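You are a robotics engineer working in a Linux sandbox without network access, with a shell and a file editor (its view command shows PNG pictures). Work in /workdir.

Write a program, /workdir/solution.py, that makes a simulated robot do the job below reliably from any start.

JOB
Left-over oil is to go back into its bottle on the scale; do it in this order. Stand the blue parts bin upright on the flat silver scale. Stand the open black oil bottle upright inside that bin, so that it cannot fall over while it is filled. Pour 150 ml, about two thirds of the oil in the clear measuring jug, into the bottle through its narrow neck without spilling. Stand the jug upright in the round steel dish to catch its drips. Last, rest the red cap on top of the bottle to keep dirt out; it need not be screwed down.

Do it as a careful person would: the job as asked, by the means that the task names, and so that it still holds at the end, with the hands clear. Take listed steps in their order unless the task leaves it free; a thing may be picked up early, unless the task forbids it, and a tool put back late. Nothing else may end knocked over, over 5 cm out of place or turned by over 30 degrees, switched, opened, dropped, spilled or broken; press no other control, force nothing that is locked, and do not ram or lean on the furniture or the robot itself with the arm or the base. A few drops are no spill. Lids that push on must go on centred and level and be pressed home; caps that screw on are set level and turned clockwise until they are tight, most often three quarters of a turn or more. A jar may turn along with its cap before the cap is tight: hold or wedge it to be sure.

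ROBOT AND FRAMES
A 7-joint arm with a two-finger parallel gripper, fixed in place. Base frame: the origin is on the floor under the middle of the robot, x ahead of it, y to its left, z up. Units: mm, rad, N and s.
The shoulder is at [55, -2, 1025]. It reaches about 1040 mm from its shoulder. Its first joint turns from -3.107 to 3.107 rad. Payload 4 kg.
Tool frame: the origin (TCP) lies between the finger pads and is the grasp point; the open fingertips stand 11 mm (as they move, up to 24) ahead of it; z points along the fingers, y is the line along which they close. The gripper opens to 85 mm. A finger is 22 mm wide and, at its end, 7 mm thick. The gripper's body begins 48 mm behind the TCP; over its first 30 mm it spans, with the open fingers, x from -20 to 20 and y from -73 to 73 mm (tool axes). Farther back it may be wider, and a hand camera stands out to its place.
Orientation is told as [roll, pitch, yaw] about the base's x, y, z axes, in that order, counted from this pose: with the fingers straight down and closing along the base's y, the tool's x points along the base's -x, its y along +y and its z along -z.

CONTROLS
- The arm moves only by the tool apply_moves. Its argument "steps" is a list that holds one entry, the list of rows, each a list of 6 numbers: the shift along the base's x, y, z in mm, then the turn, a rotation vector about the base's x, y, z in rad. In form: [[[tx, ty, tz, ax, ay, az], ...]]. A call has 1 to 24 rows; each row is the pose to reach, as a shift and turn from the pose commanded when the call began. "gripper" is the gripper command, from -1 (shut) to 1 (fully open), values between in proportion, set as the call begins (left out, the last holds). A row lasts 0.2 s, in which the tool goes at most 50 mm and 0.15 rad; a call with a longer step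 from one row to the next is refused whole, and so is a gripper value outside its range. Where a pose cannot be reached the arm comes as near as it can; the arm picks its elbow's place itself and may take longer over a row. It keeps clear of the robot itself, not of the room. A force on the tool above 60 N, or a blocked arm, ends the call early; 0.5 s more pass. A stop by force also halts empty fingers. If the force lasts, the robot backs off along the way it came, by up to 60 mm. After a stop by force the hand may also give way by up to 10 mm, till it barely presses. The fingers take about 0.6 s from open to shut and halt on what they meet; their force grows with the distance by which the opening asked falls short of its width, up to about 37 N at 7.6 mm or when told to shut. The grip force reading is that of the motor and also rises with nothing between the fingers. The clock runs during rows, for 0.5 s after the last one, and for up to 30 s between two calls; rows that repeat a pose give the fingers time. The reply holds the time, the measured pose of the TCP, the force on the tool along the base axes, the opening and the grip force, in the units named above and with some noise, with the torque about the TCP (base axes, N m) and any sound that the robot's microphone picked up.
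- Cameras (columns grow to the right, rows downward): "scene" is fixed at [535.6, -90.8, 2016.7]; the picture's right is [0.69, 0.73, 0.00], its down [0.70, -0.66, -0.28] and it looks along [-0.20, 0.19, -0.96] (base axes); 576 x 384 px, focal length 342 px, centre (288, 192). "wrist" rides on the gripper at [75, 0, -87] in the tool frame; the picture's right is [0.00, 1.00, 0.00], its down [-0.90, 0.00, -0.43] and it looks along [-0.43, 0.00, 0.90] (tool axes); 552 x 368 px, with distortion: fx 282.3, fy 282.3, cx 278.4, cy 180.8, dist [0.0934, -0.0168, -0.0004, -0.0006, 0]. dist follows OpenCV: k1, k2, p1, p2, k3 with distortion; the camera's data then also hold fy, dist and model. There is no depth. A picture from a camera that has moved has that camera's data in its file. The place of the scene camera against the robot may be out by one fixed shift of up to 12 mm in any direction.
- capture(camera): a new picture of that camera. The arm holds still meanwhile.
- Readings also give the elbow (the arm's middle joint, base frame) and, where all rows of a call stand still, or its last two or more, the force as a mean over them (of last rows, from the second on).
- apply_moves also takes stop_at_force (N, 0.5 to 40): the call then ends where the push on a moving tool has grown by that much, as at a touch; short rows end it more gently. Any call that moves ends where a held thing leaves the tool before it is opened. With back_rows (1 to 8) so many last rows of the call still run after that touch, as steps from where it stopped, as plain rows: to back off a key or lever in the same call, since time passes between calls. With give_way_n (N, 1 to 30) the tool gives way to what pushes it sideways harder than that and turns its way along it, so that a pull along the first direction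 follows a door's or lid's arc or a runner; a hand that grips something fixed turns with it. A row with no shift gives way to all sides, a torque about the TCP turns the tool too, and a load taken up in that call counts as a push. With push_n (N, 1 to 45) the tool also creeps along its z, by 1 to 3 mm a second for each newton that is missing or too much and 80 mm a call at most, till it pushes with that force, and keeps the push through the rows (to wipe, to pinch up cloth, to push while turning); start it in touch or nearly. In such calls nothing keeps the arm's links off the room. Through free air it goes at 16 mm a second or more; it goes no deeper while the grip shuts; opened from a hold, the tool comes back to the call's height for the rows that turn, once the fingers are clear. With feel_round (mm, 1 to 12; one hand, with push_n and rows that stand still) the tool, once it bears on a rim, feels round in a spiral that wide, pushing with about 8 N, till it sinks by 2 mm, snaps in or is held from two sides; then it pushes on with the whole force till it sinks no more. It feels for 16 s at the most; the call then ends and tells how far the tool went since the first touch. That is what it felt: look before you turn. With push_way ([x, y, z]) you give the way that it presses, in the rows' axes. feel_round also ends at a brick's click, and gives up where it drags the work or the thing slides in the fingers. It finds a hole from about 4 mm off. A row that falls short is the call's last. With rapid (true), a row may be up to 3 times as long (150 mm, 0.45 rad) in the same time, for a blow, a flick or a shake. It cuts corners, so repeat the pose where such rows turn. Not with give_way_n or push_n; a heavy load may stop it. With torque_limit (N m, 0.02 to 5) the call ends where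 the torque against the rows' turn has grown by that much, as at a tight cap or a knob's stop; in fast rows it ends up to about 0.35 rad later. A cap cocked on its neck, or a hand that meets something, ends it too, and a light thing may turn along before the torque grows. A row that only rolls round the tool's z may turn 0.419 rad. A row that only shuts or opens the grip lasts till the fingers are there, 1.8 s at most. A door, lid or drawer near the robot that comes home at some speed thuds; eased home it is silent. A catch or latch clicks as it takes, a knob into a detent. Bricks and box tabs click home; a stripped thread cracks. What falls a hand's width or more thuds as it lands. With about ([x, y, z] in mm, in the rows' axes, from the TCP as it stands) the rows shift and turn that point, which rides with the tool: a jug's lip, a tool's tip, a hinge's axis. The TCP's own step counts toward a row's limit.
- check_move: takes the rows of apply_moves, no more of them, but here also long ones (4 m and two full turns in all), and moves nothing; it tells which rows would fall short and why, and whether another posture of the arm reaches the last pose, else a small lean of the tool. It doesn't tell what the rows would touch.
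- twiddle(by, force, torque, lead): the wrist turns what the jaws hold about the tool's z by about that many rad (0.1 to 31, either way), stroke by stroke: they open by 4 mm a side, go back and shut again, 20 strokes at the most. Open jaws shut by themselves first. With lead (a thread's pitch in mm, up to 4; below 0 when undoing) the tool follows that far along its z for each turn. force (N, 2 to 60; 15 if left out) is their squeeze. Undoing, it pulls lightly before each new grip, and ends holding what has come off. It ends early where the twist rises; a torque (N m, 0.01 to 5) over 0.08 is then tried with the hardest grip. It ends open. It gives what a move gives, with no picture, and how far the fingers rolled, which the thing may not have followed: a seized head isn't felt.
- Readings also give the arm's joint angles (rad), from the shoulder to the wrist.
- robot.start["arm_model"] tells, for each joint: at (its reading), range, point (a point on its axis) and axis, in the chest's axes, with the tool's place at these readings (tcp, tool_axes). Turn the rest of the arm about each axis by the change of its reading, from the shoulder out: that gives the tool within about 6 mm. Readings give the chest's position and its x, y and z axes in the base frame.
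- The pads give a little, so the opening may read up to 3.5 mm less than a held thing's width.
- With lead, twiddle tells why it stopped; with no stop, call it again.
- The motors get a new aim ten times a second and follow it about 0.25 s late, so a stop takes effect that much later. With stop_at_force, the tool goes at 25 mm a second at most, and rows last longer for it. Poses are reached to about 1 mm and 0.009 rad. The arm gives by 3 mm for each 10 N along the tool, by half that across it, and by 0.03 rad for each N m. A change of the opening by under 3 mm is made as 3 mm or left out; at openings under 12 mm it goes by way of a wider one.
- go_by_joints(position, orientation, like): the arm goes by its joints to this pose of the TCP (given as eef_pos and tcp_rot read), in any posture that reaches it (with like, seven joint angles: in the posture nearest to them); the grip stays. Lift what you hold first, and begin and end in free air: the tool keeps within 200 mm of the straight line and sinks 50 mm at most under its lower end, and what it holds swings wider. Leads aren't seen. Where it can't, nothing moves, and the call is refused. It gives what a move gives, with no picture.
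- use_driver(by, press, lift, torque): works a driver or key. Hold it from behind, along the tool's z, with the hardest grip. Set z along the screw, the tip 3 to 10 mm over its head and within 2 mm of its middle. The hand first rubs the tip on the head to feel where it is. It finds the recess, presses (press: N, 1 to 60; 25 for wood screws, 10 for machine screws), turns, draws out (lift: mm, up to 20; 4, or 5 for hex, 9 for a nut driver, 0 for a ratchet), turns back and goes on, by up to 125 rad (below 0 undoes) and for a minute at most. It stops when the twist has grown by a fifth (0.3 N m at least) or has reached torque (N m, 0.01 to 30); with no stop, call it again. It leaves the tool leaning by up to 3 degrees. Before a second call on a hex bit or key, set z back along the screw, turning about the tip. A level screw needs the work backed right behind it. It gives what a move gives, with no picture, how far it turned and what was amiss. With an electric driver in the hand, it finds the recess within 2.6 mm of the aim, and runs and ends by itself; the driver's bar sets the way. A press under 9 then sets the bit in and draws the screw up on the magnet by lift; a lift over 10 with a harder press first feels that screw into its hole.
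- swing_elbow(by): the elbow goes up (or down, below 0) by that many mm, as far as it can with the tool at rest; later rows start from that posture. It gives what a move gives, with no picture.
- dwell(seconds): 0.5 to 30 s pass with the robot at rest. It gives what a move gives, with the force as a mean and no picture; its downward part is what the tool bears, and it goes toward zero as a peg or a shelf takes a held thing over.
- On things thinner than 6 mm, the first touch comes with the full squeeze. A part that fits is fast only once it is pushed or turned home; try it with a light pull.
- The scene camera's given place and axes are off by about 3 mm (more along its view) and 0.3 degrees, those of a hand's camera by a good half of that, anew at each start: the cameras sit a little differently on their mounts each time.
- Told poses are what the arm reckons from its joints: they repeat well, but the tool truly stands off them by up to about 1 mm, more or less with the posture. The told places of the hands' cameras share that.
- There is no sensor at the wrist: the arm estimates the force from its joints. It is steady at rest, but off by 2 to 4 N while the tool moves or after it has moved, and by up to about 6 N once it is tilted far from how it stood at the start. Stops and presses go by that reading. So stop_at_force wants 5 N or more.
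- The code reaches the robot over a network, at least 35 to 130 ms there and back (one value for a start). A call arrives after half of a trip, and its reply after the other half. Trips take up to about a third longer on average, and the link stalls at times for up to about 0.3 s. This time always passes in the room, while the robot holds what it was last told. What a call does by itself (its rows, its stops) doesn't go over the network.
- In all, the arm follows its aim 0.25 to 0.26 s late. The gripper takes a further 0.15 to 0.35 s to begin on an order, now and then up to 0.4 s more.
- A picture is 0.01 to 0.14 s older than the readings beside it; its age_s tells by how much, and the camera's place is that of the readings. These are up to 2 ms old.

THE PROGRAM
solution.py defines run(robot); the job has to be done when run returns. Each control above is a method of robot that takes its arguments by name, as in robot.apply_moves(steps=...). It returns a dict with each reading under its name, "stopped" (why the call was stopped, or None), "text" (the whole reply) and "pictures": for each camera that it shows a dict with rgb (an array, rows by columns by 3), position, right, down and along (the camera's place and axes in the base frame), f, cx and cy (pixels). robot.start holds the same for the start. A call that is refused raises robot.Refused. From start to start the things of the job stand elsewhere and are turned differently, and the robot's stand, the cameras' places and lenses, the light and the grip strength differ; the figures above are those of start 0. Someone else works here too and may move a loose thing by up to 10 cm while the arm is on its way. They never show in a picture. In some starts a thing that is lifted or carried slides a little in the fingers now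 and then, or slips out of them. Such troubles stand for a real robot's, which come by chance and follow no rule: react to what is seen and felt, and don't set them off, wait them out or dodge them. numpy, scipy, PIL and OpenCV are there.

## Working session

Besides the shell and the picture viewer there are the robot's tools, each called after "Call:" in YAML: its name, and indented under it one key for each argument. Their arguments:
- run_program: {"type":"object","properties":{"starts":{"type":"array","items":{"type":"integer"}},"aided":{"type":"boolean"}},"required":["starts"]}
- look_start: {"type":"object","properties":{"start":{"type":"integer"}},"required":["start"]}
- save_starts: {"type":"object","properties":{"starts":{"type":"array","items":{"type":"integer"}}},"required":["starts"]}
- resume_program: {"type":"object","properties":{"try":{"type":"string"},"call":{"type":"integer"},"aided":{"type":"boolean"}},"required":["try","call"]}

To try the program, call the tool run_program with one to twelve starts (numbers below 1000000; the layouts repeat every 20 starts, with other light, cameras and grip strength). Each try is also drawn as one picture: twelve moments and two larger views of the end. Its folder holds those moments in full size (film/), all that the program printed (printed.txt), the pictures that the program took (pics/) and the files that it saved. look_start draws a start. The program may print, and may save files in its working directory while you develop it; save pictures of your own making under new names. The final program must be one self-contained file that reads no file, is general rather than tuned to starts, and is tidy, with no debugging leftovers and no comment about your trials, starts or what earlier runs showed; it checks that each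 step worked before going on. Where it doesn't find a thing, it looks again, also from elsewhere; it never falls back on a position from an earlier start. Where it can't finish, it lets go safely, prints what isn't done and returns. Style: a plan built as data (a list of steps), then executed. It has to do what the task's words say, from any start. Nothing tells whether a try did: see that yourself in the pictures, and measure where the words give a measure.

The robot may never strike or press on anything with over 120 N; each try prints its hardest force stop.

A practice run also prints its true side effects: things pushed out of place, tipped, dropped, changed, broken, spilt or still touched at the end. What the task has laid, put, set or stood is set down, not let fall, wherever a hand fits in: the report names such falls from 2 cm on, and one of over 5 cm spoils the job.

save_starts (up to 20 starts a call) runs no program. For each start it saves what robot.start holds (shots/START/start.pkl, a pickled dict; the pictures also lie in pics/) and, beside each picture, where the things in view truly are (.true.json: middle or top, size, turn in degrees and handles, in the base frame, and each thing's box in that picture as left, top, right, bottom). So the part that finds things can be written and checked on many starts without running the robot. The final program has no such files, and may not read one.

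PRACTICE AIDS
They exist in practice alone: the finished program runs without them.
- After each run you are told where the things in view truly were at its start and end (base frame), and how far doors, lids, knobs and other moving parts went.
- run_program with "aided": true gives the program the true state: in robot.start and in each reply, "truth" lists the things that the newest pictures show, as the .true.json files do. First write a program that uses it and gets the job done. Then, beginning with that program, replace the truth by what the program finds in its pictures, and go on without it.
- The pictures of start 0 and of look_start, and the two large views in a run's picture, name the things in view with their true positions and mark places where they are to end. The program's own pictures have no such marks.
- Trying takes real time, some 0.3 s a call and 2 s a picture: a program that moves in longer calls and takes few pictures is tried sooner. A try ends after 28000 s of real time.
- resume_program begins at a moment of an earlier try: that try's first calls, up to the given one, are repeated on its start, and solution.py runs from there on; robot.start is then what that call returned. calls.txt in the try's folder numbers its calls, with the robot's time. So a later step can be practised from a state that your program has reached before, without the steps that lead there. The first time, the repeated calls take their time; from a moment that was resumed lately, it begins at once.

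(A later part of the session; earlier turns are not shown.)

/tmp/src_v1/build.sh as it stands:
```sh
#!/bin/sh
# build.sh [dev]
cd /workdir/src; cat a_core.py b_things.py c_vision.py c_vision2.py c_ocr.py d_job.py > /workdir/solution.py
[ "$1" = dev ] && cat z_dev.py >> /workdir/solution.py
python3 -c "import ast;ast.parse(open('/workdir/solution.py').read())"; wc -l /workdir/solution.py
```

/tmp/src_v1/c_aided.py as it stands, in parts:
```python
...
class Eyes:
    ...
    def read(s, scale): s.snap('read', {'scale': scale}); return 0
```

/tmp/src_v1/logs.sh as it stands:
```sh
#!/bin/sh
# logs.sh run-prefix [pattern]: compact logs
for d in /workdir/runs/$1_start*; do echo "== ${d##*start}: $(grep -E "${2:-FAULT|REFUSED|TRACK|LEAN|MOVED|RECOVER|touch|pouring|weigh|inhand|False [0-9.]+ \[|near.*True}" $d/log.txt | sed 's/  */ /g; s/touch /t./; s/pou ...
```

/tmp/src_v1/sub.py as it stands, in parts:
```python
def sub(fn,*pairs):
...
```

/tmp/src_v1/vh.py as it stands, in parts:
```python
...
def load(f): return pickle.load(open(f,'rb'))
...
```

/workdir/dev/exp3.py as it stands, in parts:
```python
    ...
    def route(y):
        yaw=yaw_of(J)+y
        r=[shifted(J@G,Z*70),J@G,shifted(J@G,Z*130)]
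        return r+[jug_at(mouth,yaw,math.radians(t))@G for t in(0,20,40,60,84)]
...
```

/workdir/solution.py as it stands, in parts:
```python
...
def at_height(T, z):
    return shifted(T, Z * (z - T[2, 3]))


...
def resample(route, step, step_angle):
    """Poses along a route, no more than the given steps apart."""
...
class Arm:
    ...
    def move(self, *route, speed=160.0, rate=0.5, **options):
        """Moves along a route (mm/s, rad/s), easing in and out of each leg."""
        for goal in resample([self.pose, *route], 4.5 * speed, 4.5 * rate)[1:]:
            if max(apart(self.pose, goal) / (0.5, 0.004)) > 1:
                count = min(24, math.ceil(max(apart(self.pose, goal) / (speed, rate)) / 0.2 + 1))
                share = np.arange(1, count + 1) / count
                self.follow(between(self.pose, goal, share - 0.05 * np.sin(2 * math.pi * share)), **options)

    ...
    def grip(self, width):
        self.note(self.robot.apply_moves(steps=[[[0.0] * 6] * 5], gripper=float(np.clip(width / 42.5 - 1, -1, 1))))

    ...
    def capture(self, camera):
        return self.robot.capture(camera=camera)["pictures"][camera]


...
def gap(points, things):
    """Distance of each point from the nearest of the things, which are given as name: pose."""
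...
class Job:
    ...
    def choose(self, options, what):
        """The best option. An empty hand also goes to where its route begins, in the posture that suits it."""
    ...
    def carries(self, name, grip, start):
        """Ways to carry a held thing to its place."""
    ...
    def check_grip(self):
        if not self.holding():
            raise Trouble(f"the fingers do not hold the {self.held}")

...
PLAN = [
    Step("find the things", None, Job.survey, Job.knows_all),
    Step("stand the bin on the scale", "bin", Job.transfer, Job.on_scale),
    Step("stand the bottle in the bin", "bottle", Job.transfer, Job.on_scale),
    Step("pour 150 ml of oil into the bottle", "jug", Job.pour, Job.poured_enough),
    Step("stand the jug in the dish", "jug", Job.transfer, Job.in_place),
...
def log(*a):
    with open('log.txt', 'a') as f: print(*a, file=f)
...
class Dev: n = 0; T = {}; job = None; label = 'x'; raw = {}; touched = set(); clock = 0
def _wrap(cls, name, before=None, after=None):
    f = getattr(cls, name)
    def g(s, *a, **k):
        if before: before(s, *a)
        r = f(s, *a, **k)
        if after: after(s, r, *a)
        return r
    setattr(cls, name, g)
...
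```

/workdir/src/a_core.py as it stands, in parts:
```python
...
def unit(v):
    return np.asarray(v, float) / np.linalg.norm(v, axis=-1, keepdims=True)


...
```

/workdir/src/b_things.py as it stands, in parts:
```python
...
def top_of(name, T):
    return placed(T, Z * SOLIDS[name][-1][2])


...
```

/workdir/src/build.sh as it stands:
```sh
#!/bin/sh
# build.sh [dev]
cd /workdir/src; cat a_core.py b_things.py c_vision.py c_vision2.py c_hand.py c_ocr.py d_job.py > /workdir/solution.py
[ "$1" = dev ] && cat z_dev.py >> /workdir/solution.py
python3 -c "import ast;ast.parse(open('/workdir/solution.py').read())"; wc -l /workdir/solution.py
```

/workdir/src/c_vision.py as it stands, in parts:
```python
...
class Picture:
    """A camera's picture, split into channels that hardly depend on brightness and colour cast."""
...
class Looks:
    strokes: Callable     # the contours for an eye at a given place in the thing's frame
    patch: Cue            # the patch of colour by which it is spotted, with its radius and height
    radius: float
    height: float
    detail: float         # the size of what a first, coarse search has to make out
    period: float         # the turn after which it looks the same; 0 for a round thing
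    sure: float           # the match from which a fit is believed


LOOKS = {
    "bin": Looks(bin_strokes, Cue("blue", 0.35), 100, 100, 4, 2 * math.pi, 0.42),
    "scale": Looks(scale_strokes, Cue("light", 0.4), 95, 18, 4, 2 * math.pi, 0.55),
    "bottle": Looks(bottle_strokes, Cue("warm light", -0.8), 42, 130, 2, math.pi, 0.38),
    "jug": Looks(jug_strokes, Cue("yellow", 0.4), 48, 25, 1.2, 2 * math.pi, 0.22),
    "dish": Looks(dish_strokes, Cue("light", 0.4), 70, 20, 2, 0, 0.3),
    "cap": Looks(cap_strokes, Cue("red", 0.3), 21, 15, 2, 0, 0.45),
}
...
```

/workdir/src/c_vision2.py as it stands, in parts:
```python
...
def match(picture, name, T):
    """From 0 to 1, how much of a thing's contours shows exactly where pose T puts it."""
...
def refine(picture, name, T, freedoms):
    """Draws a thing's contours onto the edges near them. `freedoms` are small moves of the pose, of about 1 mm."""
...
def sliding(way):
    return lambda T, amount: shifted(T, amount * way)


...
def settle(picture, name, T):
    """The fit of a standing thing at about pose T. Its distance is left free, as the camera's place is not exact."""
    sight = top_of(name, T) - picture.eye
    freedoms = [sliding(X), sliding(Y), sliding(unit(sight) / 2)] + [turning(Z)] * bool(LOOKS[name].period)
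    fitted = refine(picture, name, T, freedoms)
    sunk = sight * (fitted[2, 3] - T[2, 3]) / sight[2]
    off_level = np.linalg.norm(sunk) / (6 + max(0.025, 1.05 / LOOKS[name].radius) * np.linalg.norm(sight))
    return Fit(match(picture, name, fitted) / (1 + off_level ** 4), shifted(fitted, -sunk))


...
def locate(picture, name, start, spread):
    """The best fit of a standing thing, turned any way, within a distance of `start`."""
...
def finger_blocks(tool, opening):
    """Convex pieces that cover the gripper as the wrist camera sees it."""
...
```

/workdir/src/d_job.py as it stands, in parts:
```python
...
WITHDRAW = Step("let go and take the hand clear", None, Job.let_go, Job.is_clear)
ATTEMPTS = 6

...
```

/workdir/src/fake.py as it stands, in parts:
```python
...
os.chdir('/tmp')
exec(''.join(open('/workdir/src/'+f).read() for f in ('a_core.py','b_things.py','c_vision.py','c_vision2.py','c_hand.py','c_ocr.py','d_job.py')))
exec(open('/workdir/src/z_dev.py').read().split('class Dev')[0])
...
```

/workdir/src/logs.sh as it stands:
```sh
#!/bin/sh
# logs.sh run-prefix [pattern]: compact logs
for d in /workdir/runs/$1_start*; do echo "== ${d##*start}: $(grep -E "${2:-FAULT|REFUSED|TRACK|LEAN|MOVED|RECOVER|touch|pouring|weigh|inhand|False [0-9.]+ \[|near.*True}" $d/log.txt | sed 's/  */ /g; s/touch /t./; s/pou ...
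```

```bash
cd /workdir/src; cat > z_capdrop.py <<'E'

# ======== cap drops (development only)
_rng = np.random.default_rng(int(_time.time() * 1000) % 2 ** 31); _put = Job.put; _n = [0]
def put(s, name):
    if name != 'cap' or _n[0] >= 2: return _put(s, name)
    _n[0] += 1; route = s.choose(s.carries(name, s.grip, s.arm.pose), 'x').route[:-1]; P = resample(route, 10, .1)
    ok = [i for i, T in enumerate(P) if i > 3 and gap(at_height(T, 900)[:3, 3], {'bin': s.things['bin']}) > 12]; i = _rng.choice(ok)
    s.arm.move(*([route[1]] if P[i][2, 3] > route[1][2, 3] - 1 else []), P[i]); s.arm.grip(60); s.arm.grip(34); s.arm.capture('scene'); t = Dev.raw.get('lid'); log('FAULT dropped', P[i][:3, 3].round(), t and (t['centre'], t['tilt'])); s.check_grip()
Job.put = put
del PLAN[3]
_wrap(Job, 'pinpoint', after=lambda s, r, n: n == 'cap' and log('FAULT sees', s.things[n][2, 2].round(), Dev.m, Dev.raw.get('lid', {}).get('tilt')))
E
./build.sh dev; cat z_capdrop.py >> ../solution.py
```

```text
1695 /workdir/solution.py
```

Call:
run_program:
  starts: [117,102,104,111,115]
  aided: true

```text
start 117: the program ran to its end; ended at 582 s after 285 calls; force stops 0; side effects: none; picture: runs/040_start117/film.png
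truly, at the start (base frame, mm): parts bin middle [570.0, 170.0, 922.0], turned -90.0 degrees; kitchen scale pan top [598.0, -40.0, 878.0], turned -90.0 degrees; motor oil bottle middle [530.0, -230.0, 971.0], turned -90.0 degrees; tub top [570.0, 170.0, 864.0], turned -90.0 degrees; measuring jug middle [580.0, -415.0, 932.0], turned -90.0 degrees; dish top [560.0, -610.0, 874.0], turned -90.0 degrees; lid middle [680.0, -250.0, 871.0], turned -90.0 degrees; kitchen scale middle [580.0, -40.0, 869.0], turned -90.0 degrees; kitchen scale tare button middle [494.0, -95.0, 879.0], slid to -0.0 (shut 0.0, open 2.0); long nut driver middle [675.0, 326.0, 871.0], turned -90.0 degrees
truly, at the end (base frame, mm): parts bin middle [611.0, -32.0, 940.0], turned 180.0 degrees; motor oil bottle middle [614.0, -30.0, 993.0], turned -91.0 degrees; measuring jug middle [554.0, -621.0, 946.0], turned -119.0 degrees; dish top [560.0, -610.0, 874.0], turned -90.0 degrees; lid middle [755.0, -336.0, 871.0], turned -40.0 degrees; kitchen scale tare button middle [494.0, -95.0, 879.0], slid to -0.0 (shut 0.0, open 2.0); kitchen scale middle [580.0, -40.0, 869.0], turned -90.0 degrees; bearing box lid middle [979.0, -172.0, 957.0], turned to -0.0 degrees (shut 0.0, open 150.0); small spacer middle [910.0, -268.0, 863.0], turned -76.0 degrees; earth lug middle [862.0, -423.0, 866.0], turned -75.0 degrees; plastic wrapper middle [986.0, -179.0, 957.0], its own corners [[964.0, -139.0, 957.0], [962.0, -218.0, 952.0], [1008.0, -220.0, 952.0], [1010.0, -140.0, 957.0]], 100% lying open; shaft seal box lid middle [985.0, -100.0, 992.0], turned to -0.0 degrees (shut 0.0, open 150.0); bearing box middle [981.0, -172.0, 949.0], turned -92.0 degrees; pump seal plate middle [828.0, -495.0,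 894.0], turned -105.0 degrees
truly, parts that move: kitchen scale tare button slides from 0 (shut) to 2 (open) mm: -0 at the start, -0 to -0 on the way, -0 at the end; repair kit box lid turns from 0 (shut) to 150 (open) degrees: -0 at the start, -0 to -0 on the way, -0 at the end; bearing box lid turns from 0 (shut) to 150 (open) degrees: -0 at the start, -0 to -0 on the way, -0 at the end; front puller jaw turns from -6 (shut) to 28 (open) degrees: -0.3 at the start, -0.3 to -0.3 on the way, -0.3 at the end; upper puller jaw turns from -6 (shut) to 28 (open) degrees: 21 at the start, 21 to 21 on the way, 21 at the end; puller spindle slides from -60 (shut) to 2 (open) mm: 0 at the start, 0 to 0 on the way, 0 at the end; puller screw turns from -14400 (shut) to 480 (open) degrees: -0 at the start, -0 to -0 on the way, -0 at the end; shaft seal box lid turns from 0 (shut) to 150 (open) degrees: -0 at the start, -0 to -0 on the way, -0 at the end
Could not yet rest the cap on the bottle: the fingers do not hold the cap.
Could not yet rest the cap on the bottle: the fingers do not hold the cap.
Could not yet rest the cap on the bottle: the arm fell short of a pose.
Could not yet rest the cap on the bottle: the cap has fallen over.
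Could not yet rest the cap on the bottle: the cap does not seem to be where it was.
Could not yet rest the cap on the bottle: the arm stopped: stopped in row 14: the held thing left the tool; the commanded pose is now the measured one.
Poured 0 ml by the scale.
Not done: rest the cap on the bottle.

start 102: the program ran to its end; ended at 645 s after 333 calls; force stops 0; side effects: none; picture: runs/040_start102/film.png
truly, at the start (base frame, mm): parts bin middle [177.0, 417.0, 922.0], turned -45.0 degrees; kitchen scale pan top [345.0, 288.0, 878.0], turned -45.0 degrees; motor oil bottle middle [431.0, 106.0, 971.0], turned -45.0 degrees; tub top [177.0, 417.0, 864.0], turned -45.0 degrees; measuring jug middle [597.0, 11.0, 932.0], turned -45.0 degrees; dish top [721.0, -141.0, 874.0], turned -45.0 degrees; lid middle [552.0, 198.0, 871.0], turned -45.0 degrees; kitchen scale tare button middle [310.0, 176.0, 879.0], slid to -0.0 (shut 0.0, open 2.0); kitchen scale middle [332.0, 276.0, 869.0], turned -45.0 degrees; steel parts dish middle [721.0, -141.0, 881.0], turned -45.0 degrees
truly, at the end (base frame, mm): parts bin middle [347.0, 303.0, 940.0], turned -135.0 degrees; motor oil bottle middle [347.0, 301.0, 993.0], turned -45.0 degrees; measuring jug middle [731.0, -153.0, 946.0], turned -60.0 degrees; dish top [721.0, -141.0, 874.0], turned -45.0 degrees; lid middle [347.0, 301.0, 1100.0], turned 165.0 degrees; kitchen scale middle [332.0, 276.0, 869.0], turned -45.0 degrees; kitchen scale tare button middle [310.0, 176.0, 879.0], slid to -0.0 (shut 0.0, open 2.0); worn shaft seal middle [552.0, 529.0, 912.0], turned -45.0 degrees
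truly, parts that move: kitchen scale tare button slides from 0 (shut) to 2 (open) mm: -0 at the start, -0 to -0 on the way, -0 at the end; shaft seal box lid turns from 0 (shut) to 150 (open) degrees: -0 at the start, -0 to -0 on the way, -0 at the end; bearing box lid turns from 0 (shut) to 150 (open) degrees: -0 at the start, -0 to -0 on the way, -0 at the end; repair kit box lid turns from 0 (shut) to 150 (open) degrees: -0 at the start, -0 to -0 on the way, -0 at the end; upper puller jaw turns from -6 (shut) to 28 (open) degrees: 21 at the start, 21 to 21 on the way, 21 at the end; front puller jaw turns from -6 (shut) to 28 (open) degrees: -0.3 at the start, -0.3 to -0.3 on the way, -0.3 at the end; puller spindle slides from -60 (shut) to 2 (open) mm: 0 at the start, 0 to 0 on the way, 0 at the end; puller screw turns from -14400 (shut) to 480 (open) degrees: -0 at the start, -0 to -0 on the way, -0 at the end
Could not yet rest the cap on the bottle: the fingers do not hold the cap.
Could not yet rest the cap on the bottle: the cap has fallen over.
Could not yet rest the cap on the bottle: the cap does not seem to be where it was.
Could not yet rest the cap on the bottle: the fingers do not hold the cap.
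Poured 0 ml by the scale.
All steps are done.

start 104: the program ran to its end; ended at 485 s after 249 calls; force stops 0; side effects: none; picture: runs/040_start104/film.png
truly, at the start (base frame, mm): parts bin middle [106.0, 417.0, 922.0], turned -45.0 degrees; kitchen scale pan top [274.0, 288.0, 878.0], turned -45.0 degrees; motor oil bottle middle [361.0, 106.0, 971.0], turned -45.0 degrees; tub top [106.0, 417.0, 864.0], turned -45.0 degrees; measuring jug middle [527.0, 11.0, 932.0], turned -45.0 degrees; dish top [651.0, -141.0, 874.0], turned -45.0 degrees; lid middle [481.0, 198.0, 871.0], turned -45.0 degrees; steel parts dish middle [651.0, -141.0, 881.0], turned -45.0 degrees; kitchen scale middle [262.0, 276.0, 869.0], turned -45.0 degrees
truly, at the end (base frame, mm): parts bin middle [277.0, 305.0, 940.0], turned -136.0 degrees; motor oil bottle middle [276.0, 304.0, 993.0], turned -46.0 degrees; measuring jug middle [659.0, -151.0, 946.0], turned -58.0 degrees; lid middle [276.0, 304.0, 1100.0], turned -51.0 degrees; kitchen scale middle [262.0, 276.0, 869.0], turned -45.0 degrees; kitchen scale tare button middle [240.0, 176.0, 879.0], slid to -0.0 (shut 0.0, open 2.0); worn shaft seal middle [481.0, 529.0, 912.0], turned -45.0 degrees
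truly, parts that move: shaft seal box lid turns from 0 (shut) to 150 (open) degrees: -0 at the start, -0 to -0 on the way, -0 at the end; kitchen scale tare button slides from 0 (shut) to 2 (open) mm: -0 at the start, -0 to -0 on the way, -0 at the end; bearing box lid turns from 0 (shut) to 150 (open) degrees: -0 at the start, -0 to -0 on the way, -0 at the end; repair kit box lid turns from 0 (shut) to 150 (open) degrees: -0 at the start, -0 to -0 on the way, -0 at the end; upper puller jaw turns from -6 (shut) to 28 (open) degrees: 21 at the start, 21 to 21 on the way, 21 at the end; front puller jaw turns from -6 (shut) to 28 (open) degrees: -0.3 at the start, -0.3 to -0.3 on the way, -0.3 at the end; puller screw turns from -14400 (shut) to 480 (open) degrees: -0 at the start, -0 to -0 on the way, -0 at the end; puller spindle slides from -60 (shut) to 2 (open) mm: 0 at the start, 0 to 0 on the way, 0 at the end
Could not yet rest the cap on the bottle: the fingers do not hold the cap.
Could not yet rest the cap on the bottle: the fingers do not hold the cap.
Poured 0 ml by the scale.
All steps are done.

start 111: the program ran to its end; ended at 501 s after 243 calls; force stops 0; side effects: none; picture: runs/040_start111/film.png
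truly, at the start (base frame, mm): parts bin middle [283.0, 453.0, 922.0], turned -45.0 degrees; kitchen scale pan top [451.0, 324.0, 878.0], turned -45.0 degrees; motor oil bottle middle [537.0, 141.0, 971.0], turned -45.0 degrees; tub top [283.0, 453.0, 864.0], turned -45.0 degrees; measuring jug middle [703.0, 46.0, 932.0], turned -45.0 degrees; dish top [827.0, -106.0, 874.0], turned -45.0 degrees; lid middle [658.0, 233.0, 871.0], turned -45.0 degrees; kitchen scale tare button middle [416.0, 211.0, 879.0], slid to -0.0 (shut 0.0, open 2.0); kitchen scale middle [438.0, 311.0, 869.0], turned -45.0 degrees
truly, at the end (base frame, mm): parts bin middle [454.0, 338.0, 940.0], turned -135.0 degrees; motor oil bottle middle [452.0, 338.0, 993.0], turned -46.0 degrees; measuring jug middle [826.0, -120.0, 946.0], turned -99.0 degrees; dish top [827.0, -106.0, 874.0], turned -45.0 degrees; lid middle [452.0, 338.0, 1100.0], turned -45.0 degrees; kitchen scale middle [438.0, 311.0, 869.0], turned -45.0 degrees; kitchen scale tare button middle [416.0, 211.0, 879.0], slid to -0.0 (shut 0.0, open 2.0); worn shaft seal middle [658.0, 564.0, 912.0], turned -45.0 degrees
truly, parts that move: kitchen scale tare button slides from 0 (shut) to 2 (open) mm: -0 at the start, -0 to -0 on the way, -0 at the end; shaft seal box lid turns from 0 (shut) to 150 (open) degrees: -0 at the start, -0 to -0 on the way, -0 at the end; repair kit box lid turns from 0 (shut) to 150 (open) degrees: -0 at the start, -0 to -0 on the way, -0 at the end; bearing box lid turns from 0 (shut) to 150 (open) degrees: -0 at the start, -0 to -0 on the way, -0 at the end; front puller jaw turns from -6 (shut) to 28 (open) degrees: -0.3 at the start, -0.3 to -0.3 on the way, -0.3 at the end; puller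 spindle slides from -60 (shut) to 2 (open) mm: 0 at the start, 0 to 0 on the way, 0 at the end
Could not yet rest the cap on the bottle: the fingers do not hold the cap.
Could not yet rest the cap on the bottle: the fingers do not hold the cap.
Poured 0 ml by the scale.
All steps are done.

start 115: the program ran to its end; ended at 498 s after 244 calls; force stops 0; side effects: none; picture: runs/040_start115/film.png
truly, at the start (base frame, mm): parts bin middle [247.0, 417.0, 922.0], turned -45.0 degrees; kitchen scale pan top [416.0, 288.0, 878.0], turned -45.0 degrees; motor oil bottle middle [502.0, 106.0, 971.0], turned -45.0 degrees; tub top [247.0, 417.0, 864.0], turned -45.0 degrees; measuring jug middle [668.0, 11.0, 932.0], turned -45.0 degrees; dish top [792.0, -141.0, 874.0], turned -45.0 degrees; lid middle [622.0, 198.0, 871.0], turned -45.0 degrees; kitchen scale tare button middle [381.0, 176.0, 879.0], slid to -0.0 (shut 0.0, open 2.0); steel parts dish middle [792.0, -141.0, 881.0], turned -45.0 degrees; kitchen scale middle [403.0, 276.0, 869.0], turned -45.0 degrees
truly, at the end (base frame, mm): parts bin middle [419.0, 305.0, 940.0], turned -135.0 degrees; motor oil bottle middle [420.0, 307.0, 993.0], turned -46.0 degrees; measuring jug middle [795.0, -156.0, 946.0], turned -79.0 degrees; dish top [792.0, -141.0, 874.0], turned -45.0 degrees; lid middle [420.0, 307.0, 1100.0], turned -33.0 degrees; kitchen scale middle [403.0, 276.0, 869.0], turned -45.0 degrees; kitchen scale tare button middle [381.0, 176.0, 879.0], slid to -0.0 (shut 0.0, open 2.0); worn shaft seal middle [623.0, 529.0, 912.0], turned -45.0 degrees
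truly, parts that move: kitchen scale tare button slides from 0 (shut) to 2 (open) mm: -0 at the start, -0 to -0 on the way, -0 at the end; shaft seal box lid turns from 0 (shut) to 150 (open) degrees: -0 at the start, -0 to -0 on the way, -0 at the end; repair kit box lid turns from 0 (shut) to 150 (open) degrees: -0 at the start, -0 to -0 on the way, -0 at the end; bearing box lid turns from 0 (shut) to 150 (open) degrees: -0 at the start, -0 to -0 on the way, -0 at the end; upper puller jaw turns from -6 (shut) to 28 (open) degrees: 21 at the start, 21 to 21 on the way, 21 at the end; front puller jaw turns from -6 (shut) to 28 (open) degrees: -0.3 at the start, -0.3 to -0.3 on the way, -0.3 at the end; puller spindle slides from -60 (shut) to 2 (open) mm: 0 at the start, 0 to 0 on the way, 0 at the end; puller screw turns from -14400 (shut) to 480 (open) degrees: -0 at the start, -0 to -0 on the way, -0 at the end
Could not yet rest the cap on the bottle: the fingers do not hold the cap.
Could not yet rest the cap on the bottle: the fingers do not hold the cap.
Poured 0 ml by the scale.
All steps are done.
```

```bash
cd /workdir/src; ./logs.sh 040 'FAULT|touch cap|False' | sed 's/FAULT //g; s/\.0,/,/g; s/-0\. /0 /g; s/ False ;/;/g'
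```

```text
== 102: sees 1.0 0.9 0;dropped [552. 192. 1136.] ([734, 174, 871.0], 180);sees -1.0 0.86 180;sees -1.0 0.85 180;sees -1.0 0.87 180;t.cap -1.0;sees 0.0 0.58 90;t.cap 0.9;sees 1.0 0.9 0;dropped [554. 194. 1128.] ([553, 197, 871.0], 0);sees 1.0 0.9 0;t.cap 0.0;
== 104: sees 1.0 0.93 0;dropped [480. 198. 1086.] ([475, 203, 871.0], 0);sees 1.0 0.96 0;dropped [475. 204. 1086.] ([476, 205, 871.0], 0);sees 1.0 0.96 0;t.cap 15.4;t.cap 15.2;t.cap 0.1;
== 111: sees 1.0 0.92 0;dropped [654. 229. 1036.] ([658, 233, 871.0], 0);sees 1.0 0.92 0;dropped [653. 230. 1166.] ([660, 256, 871.0], 0);sees 1.0 0.92 0;t.cap 0.0;
== 115: sees 1.0 0.97 0;dropped [619. 194. 1012.] ([622, 198, 871.0], 0);sees 1.0 0.97 0;dropped [619. 194. 1136.] ([726, 43, 871.0], 0);sees 1.0 0.96 0;t.cap -0.2;
== 117: sees 1.0 0.94 0;dropped [666. -246. 1061.] ([669, -246, 871.0], 0);sees 1.0 0.95 0;dropped [610. -170. 1176.] ([613, -172, 871.0], 180);sees -1.0 0.94 180;sees -1.0 0.96 180;t.cap -0.4;sees -1.0 0.95 180;sees -1.0 0.93 180;
```

```bash
cd /workdir/src; export OMP_NUM_THREADS=1; cat > x26.py <<'E'
exec(open('/workdir/src/vh.py').read())
out=[]
for f in sorted(glob.glob('/workdir/runs/0[34][890]_*/p*_near_cap.pkl'),key=lambda f:(f[:26],int(f.split('/p')[-1].split('_')[0]))):
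    d=load(f); T=d['scene']['cap']
    if T[2,2]>-.5: continue
    P=Picture(d['pic'],finger_blocks(d['pose'],d['width'])); r=locate(P,'cap',T,12); sight=top_of('cap',T)-P.eye
    F=refine(P,'cap',T,[sliding(X),sliding(Y),sliding(unit(sight)/2)]); out.append(f"{r.match:.2f}/{match(P,'cap',F):.2f}/{(F-T)[2,3]:.0f}@{np.linalg.norm(sight):.0f}")
print(*out)
E
python3 x26.py
```

```text
0.43/0.84/-17@315 0.58/0.88/-18@311 0.80/0.85/-8@198 0.44/0.86/-17@315 0.45/0.91/-19@312 0.65/0.78/-8@197 0.45/0.86/-17@316 0.56/0.81/-11@202 0.56/0.88/-18@312 0.48/0.91/-16@316 0.56/0.88/-12@202 0.50/0.89/-16@315 0.62/0.84/-11@202 0.43/0.87/-17@316 0.56/0.83/-12@202 0.50/0.83/-13@315 0.72/0.79/-5@199 0.22/0.76/-21@316 0.22/0.75/-21@315 0.26/0.73/-16@202 0.56/0.58/-7@311 0.67/0.68/-4@198 0.25/0.83/-18@315 0.27/0.84/-17@315 0.33/0.79/-10@199
```

```bash
cd /workdir/src; export OMP_NUM_THREADS=1; python3 - <<'E'
from sub import sub
sub('c_vision2.py','(6 + max(0.025, 1.05 / LOOKS[name].radius) * np.linalg.norm(sight))','(6 + LOOKS[name].slack * np.linalg.norm(sight))')
sub('c_vision.py','''    sure: float           # the match from which a fit is believed
''','''    sure: float           # the match from which a fit is believed
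    slack: float = 0.025  # the share by which its distance may seem to be off
''','21, 15, 2, 0, 0.45),','21, 15, 2, 0, 0.45, slack=0.07),')
sub('d_job.py','ATTEMPTS = 6','ATTEMPTS = 10')
E
./build.sh; awk 'length>120' ../solution.py; python3 -m pyflakes ../solution.py 2>&1 | head; sed -n '/^class LipWatch/,/return before, self.drift/p' c_hand.py; sed -n '/def tap_bottle/,/def weigh_oil/p' d_job.py; python3 x26.py; python3 fake.py 3 17; grep -n "Dev\|TODO\|print(" ../solution.py
```

```text
1626 /workdir/solution.py
python3.13: No module named pyflakes
class LipWatch:
    """Follows the lip of the held jug with the wrist camera, for the jug may slide or turn between the fingers."""

    def __init__(self, arm, grip):
        """The grip has just been checked by touch: what seems amiss along x and z is the camera's own offset."""
        self.arm, self.grip = arm, grip
        self.offset = self.drift = np.zeros(3)
        seen = self.shift_of(KNUCKLE, 0, (3, 5, 3, 0.055, 0, 0.055))
        if seen is not None:
            self.offset = seen * (1, 0, 1)

    def shift_of(self, point, sunk, spread):
        """How far a point of the jug seems to be from its place, sought round a lower one; None if it is not plain."""
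        picture = Picture(self.arm.capture("wrist"), finger_blocks(self.arm.pose, self.arm.width))
        fit = held_fit(picture, self.arm.pose @ inverse(self.grip) @ pose(self.offset - sunk * Z), spread)
        return placed(fit.pose, point) - point - sunk * Z if fit.match > 0.38 else None

    def look(self):
        """Gives the lip's drift as it was and as it is now. Its sideways part shows less well and counts for less."""
        before, seen = self.drift, self.shift_of(LIP, 6, (0, 5, 13, 0.055, 0, 0.055))
        self.drift = before if seen is None else seen * (0, 0.7, 1)
        return before, self.drift
    def tap_bottle(self, yaw):
        """Touches the mouth lightly with the jug's foot. That tells how far the jug has slid, and wakes the scale."""
        mouth = placed(self.things["bottle"], MOUTH)
        self.arm.move(jug_over(mouth, yaw, HOVER) @ self.grip, speed=90)
        slid = self.lower(jug_over(mouth, yaw, 0))
        self.grip, self.slid = pose(Z * slid) @ self.grip, self.slid + slid
        self.arm.move(jug_over(mouth, yaw, HOVER) @ self.grip, speed=90)

    def tilt_jug(self, yaw, tilts, drift, new_drift):
        """Takes the jug through tilts, one a row, and makes up for how far its lip has drifted."""
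        mouth, drifts = placed(self.things["bottle"], MOUTH), np.linspace(drift, new_drift, len(tilts) + 1)[1:]
        self.arm.follow([pouring_pose(mouth, yaw, t) @ pose(-by) @ self.grip for t, by in zip(tilts, drifts)])

    def bring_jug(self):
        """Holds the jug ready by the mouth and gives the way it faces. An awkward posture calls for a new grip."""
        bearable = 10 if self.held else 40
        if not self.held:
            self.keep_track()
            self.pinpoint("bottle")
            self.pinpoint("dish")
            self.pick("jug", self.pours)
        best, _ = self.cheapest(self.pours("jug", self.grip, self.arm.pose), "pour", least=bearable)
        self.arm.move(*best.route[1:3], speed=130)
        self.tap_bottle(best.choice)
        return best.choice

    def pour_portion(self, yaw):
        """Tilts the jug further than before: briskly till the oil nears the lip, then slowly and with an eye on it."""
        dry, tilt, due = next_portion(self.stock, self.poured)
        lip, slow = LipWatch(self.arm, self.grip), np.append(ramp(dry, tilt, 0.04), [tilt] * 15)
        self.arm.move(pouring_pose(placed(self.things["bottle"], MOUTH), yaw, 0) @ self.grip, speed=90)
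        self.unweighed = None, 0
        try:
            self.tilt_jug(yaw, ramp(0, dry, 0.28), lip.drift, lip.drift)
            for tilts in np.array_split(slow, len(slow) // 5):
                self.tilt_jug(yaw, tilts, *lip.look())
            self.unweighed = tilt, due
        finally:
            self.tilt_jug(yaw, ramp(math.acos(min(1, self.carried()[2, 2])), 0, 0.3), lip.drift, lip.drift)
        self.tap_bottle(yaw)

    def weigh_oil(self):
0.62/0.84/-17@315 0.74/0.88/-18@311 0.83/0.85/-8@198 0.64/0.86/-17@315 0.66/0.91/-19@312 0.72/0.78/-8@197 0.65/0.86/-17@316 0.69/0.81/-11@202 0.73/0.88/-18@312 0.69/0.91/-16@316 0.71/0.88/-12@202 0.70/0.89/-16@315 0.74/0.84/-11@202 0.64/0.87/-17@316 0.69/0.83/-12@202 0.67/0.83/-13@315 0.76/0.79/-5@199 0.41/0.76/-21@316 0.41/0.75/-21@315 0.42/0.73/-16@202 0.57/0.58/-7@311 0.68/0.68/-4@198 0.45/0.83/-18@315 0.48/0.84/-17@315 0.50/0.79/-10@199
3 sim 492 cpu 19 worst 7.2 room 56 swing 36 raise hand:1.0+8.2 L.bin:2.6+2.5 take bin:4.1+0.1 carry bin:4.1+0.0 L.display:4.4+0.3 L.display:4.4+0.2
17 sim 497 cpu 19 worst 1.4 room 57 swing 33 take bin:4.9+0.4 carry bin:4.2+0.0 L.dish:7.8+2.0 L.cap:5.2+0.6
1613:            print(f"Could not yet {step.words}: its check failed.")
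1615:            print(f"Could not yet {step.words}: {mishap}.")
1625:    print(f"Poured {job.poured / OIL_DENSITY:.0f} ml by the scale.")
1626:    print("Not done: " + "; ".join(step.words for step in left) + "." if left else "All steps are done.")
```

```bash
cd /workdir/src && ls -la && cat build.sh && ./build.sh && wc -l ../solution.py && ls ../runs | tail -5
```

```text
total 364
drwxr-xr-x 4 agent agent  4096 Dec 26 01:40 .
drwxr-xr-x 8 agent agent  4096 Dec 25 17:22 ..
-rw-r--r-- 1 agent agent 12707 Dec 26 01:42 a_core.py
-rw-r--r-- 1 agent agent  9251 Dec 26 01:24 b_things.py
-rwxr-xr-x 1 agent agent   313 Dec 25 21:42 both.sh
-rwxr-xr-x 1 agent agent   300 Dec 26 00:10 build.sh
-rw-r--r-- 1 agent agent  2462 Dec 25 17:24 c_aided.py
-rw-r--r-- 1 agent agent  4921 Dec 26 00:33 c_hand.py
-rw-r--r-- 1 agent agent  3676 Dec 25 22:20 c_ocr.py
-rw-r--r-- 1 agent agent  9751 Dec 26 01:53 c_vision.py
-rw-r--r-- 1 agent agent 10236 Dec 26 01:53 c_vision2.py
-rw-r--r-- 1 agent agent 27597 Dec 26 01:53 d_job.py
-rw-r--r-- 1 agent agent   758 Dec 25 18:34 ev_ocr.py
-rw-r--r-- 1 agent agent  1293 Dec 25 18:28 ev_scene.py
-rw-r--r-- 1 agent agent  1240 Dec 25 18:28 ev_wrist.py
-rw-r--r-- 1 agent agent  3708 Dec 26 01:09 fake.py
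-rw-r--r-- 1 agent agent 69464 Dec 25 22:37 final_v1.py.txt
-rwxr-xr-x 1 agent agent   344 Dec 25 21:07 logs.sh
-rw-r--r-- 1 agent agent  1315 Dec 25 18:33 ocrdata.py
drwxr-xr-x 2 agent agent  4096 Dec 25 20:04 old
drwxr-xr-x 2 agent agent  4096 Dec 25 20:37 old24
-rw-r--r-- 1 agent agent   206 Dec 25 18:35 setsigns.py
-rw-r--r-- 1 agent agent   311 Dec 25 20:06 sub.py
-rw-r--r-- 1 agent agent  3378 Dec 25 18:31 tune.py
-rw-r--r-- 1 agent agent  1385 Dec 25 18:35 tune_ocr.py
-rw-r--r-- 1 agent agent  1539 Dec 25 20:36 vh.py
-rw-r--r-- 1 agent agent   633 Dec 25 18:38 x1.py
-rw-r--r-- 1 agent agent   789 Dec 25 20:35 x10.py
-rw-r--r-- 1 agent agent   493 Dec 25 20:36 x11.py
-rw-r--r-- 1 agent agent  1020 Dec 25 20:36 x12.py
-rw-r--r-- 1 agent agent   456 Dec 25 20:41 x13.py
-rw-r--r-- 1 agent agent   606 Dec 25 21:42 x14.py
-rw-r--r-- 1 agent agent  1666 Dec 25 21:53 x15.py
-rw-r--r-- 1 agent agent  1310 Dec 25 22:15 x16.py
-rw-r--r-- 1 agent agent   487 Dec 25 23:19 x17.py
-rw-r--r-- 1 agent agent   762 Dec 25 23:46 x18.py
-rw-r--r-- 1 agent agent  1356 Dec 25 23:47 x19.py
-rw-r--r-- 1 agent agent   540 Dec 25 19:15 x2.py
-rw-r--r-- 1 agent agent  2608 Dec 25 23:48 x20.py
-rw-r--r-- 1 agent agent  3259 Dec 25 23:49 x21.py
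-rw-r--r-- 1 agent agent  1557 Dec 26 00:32 x22.py
-rw-r--r-- 1 agent agent   718 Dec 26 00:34 x23.py
-rw-r--r-- 1 agent agent   604 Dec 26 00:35 x24.py
-rw-r--r-- 1 agent agent   971 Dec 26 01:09 x25.py
-rw-r--r-- 1 agent agent   537 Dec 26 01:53 x26.py
-rw-r--r-- 1 agent agent   653 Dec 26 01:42 x27.py
-rw-r--r-- 1 agent agent   270 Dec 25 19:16 x3.py
-rw-r--r-- 1 agent agent   616 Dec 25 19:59 x4.py
-rw-r--r-- 1 agent agent   862 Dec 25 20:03 x5.py
-rw-r--r-- 1 agent agent   825 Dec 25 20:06 x6.py
-rw-r--r-- 1 agent agent   525 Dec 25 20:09 x7.py
-rw-r--r-- 1 agent agent   921 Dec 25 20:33 x8.py
-rw-r--r-- 1 agent agent  1177 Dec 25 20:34 x9.py
-rw-r--r-- 1 agent agent   880 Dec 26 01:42 z_capdrop.py
-rw-r--r-- 1 agent agent  4880 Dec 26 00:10 z_dev.py
-rw-r--r-- 1 agent agent  1458 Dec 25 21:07 z_fault.py
-rw-r--r-- 1 agent agent  1062 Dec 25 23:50 z_rec.py
-rw-r--r-- 1 agent agent   361 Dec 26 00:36 z_resume.py
#!/bin/sh
# build.sh [dev]
cd /workdir/src; cat a_core.py b_things.py c_vision.py c_vision2.py c_hand.py c_ocr.py d_job.py > /workdir/solution.py
[ "$1" = dev ] && cat z_dev.py >> /workdir/solution.py
python3 -c "import ast;ast.parse(open('/workdir/solution.py').read())"; wc -l /workdir/solution.py
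1626 /workdir/solution.py
1626 ../solution.py
040_start102
040_start104
040_start111
040_start115
040_start117
```

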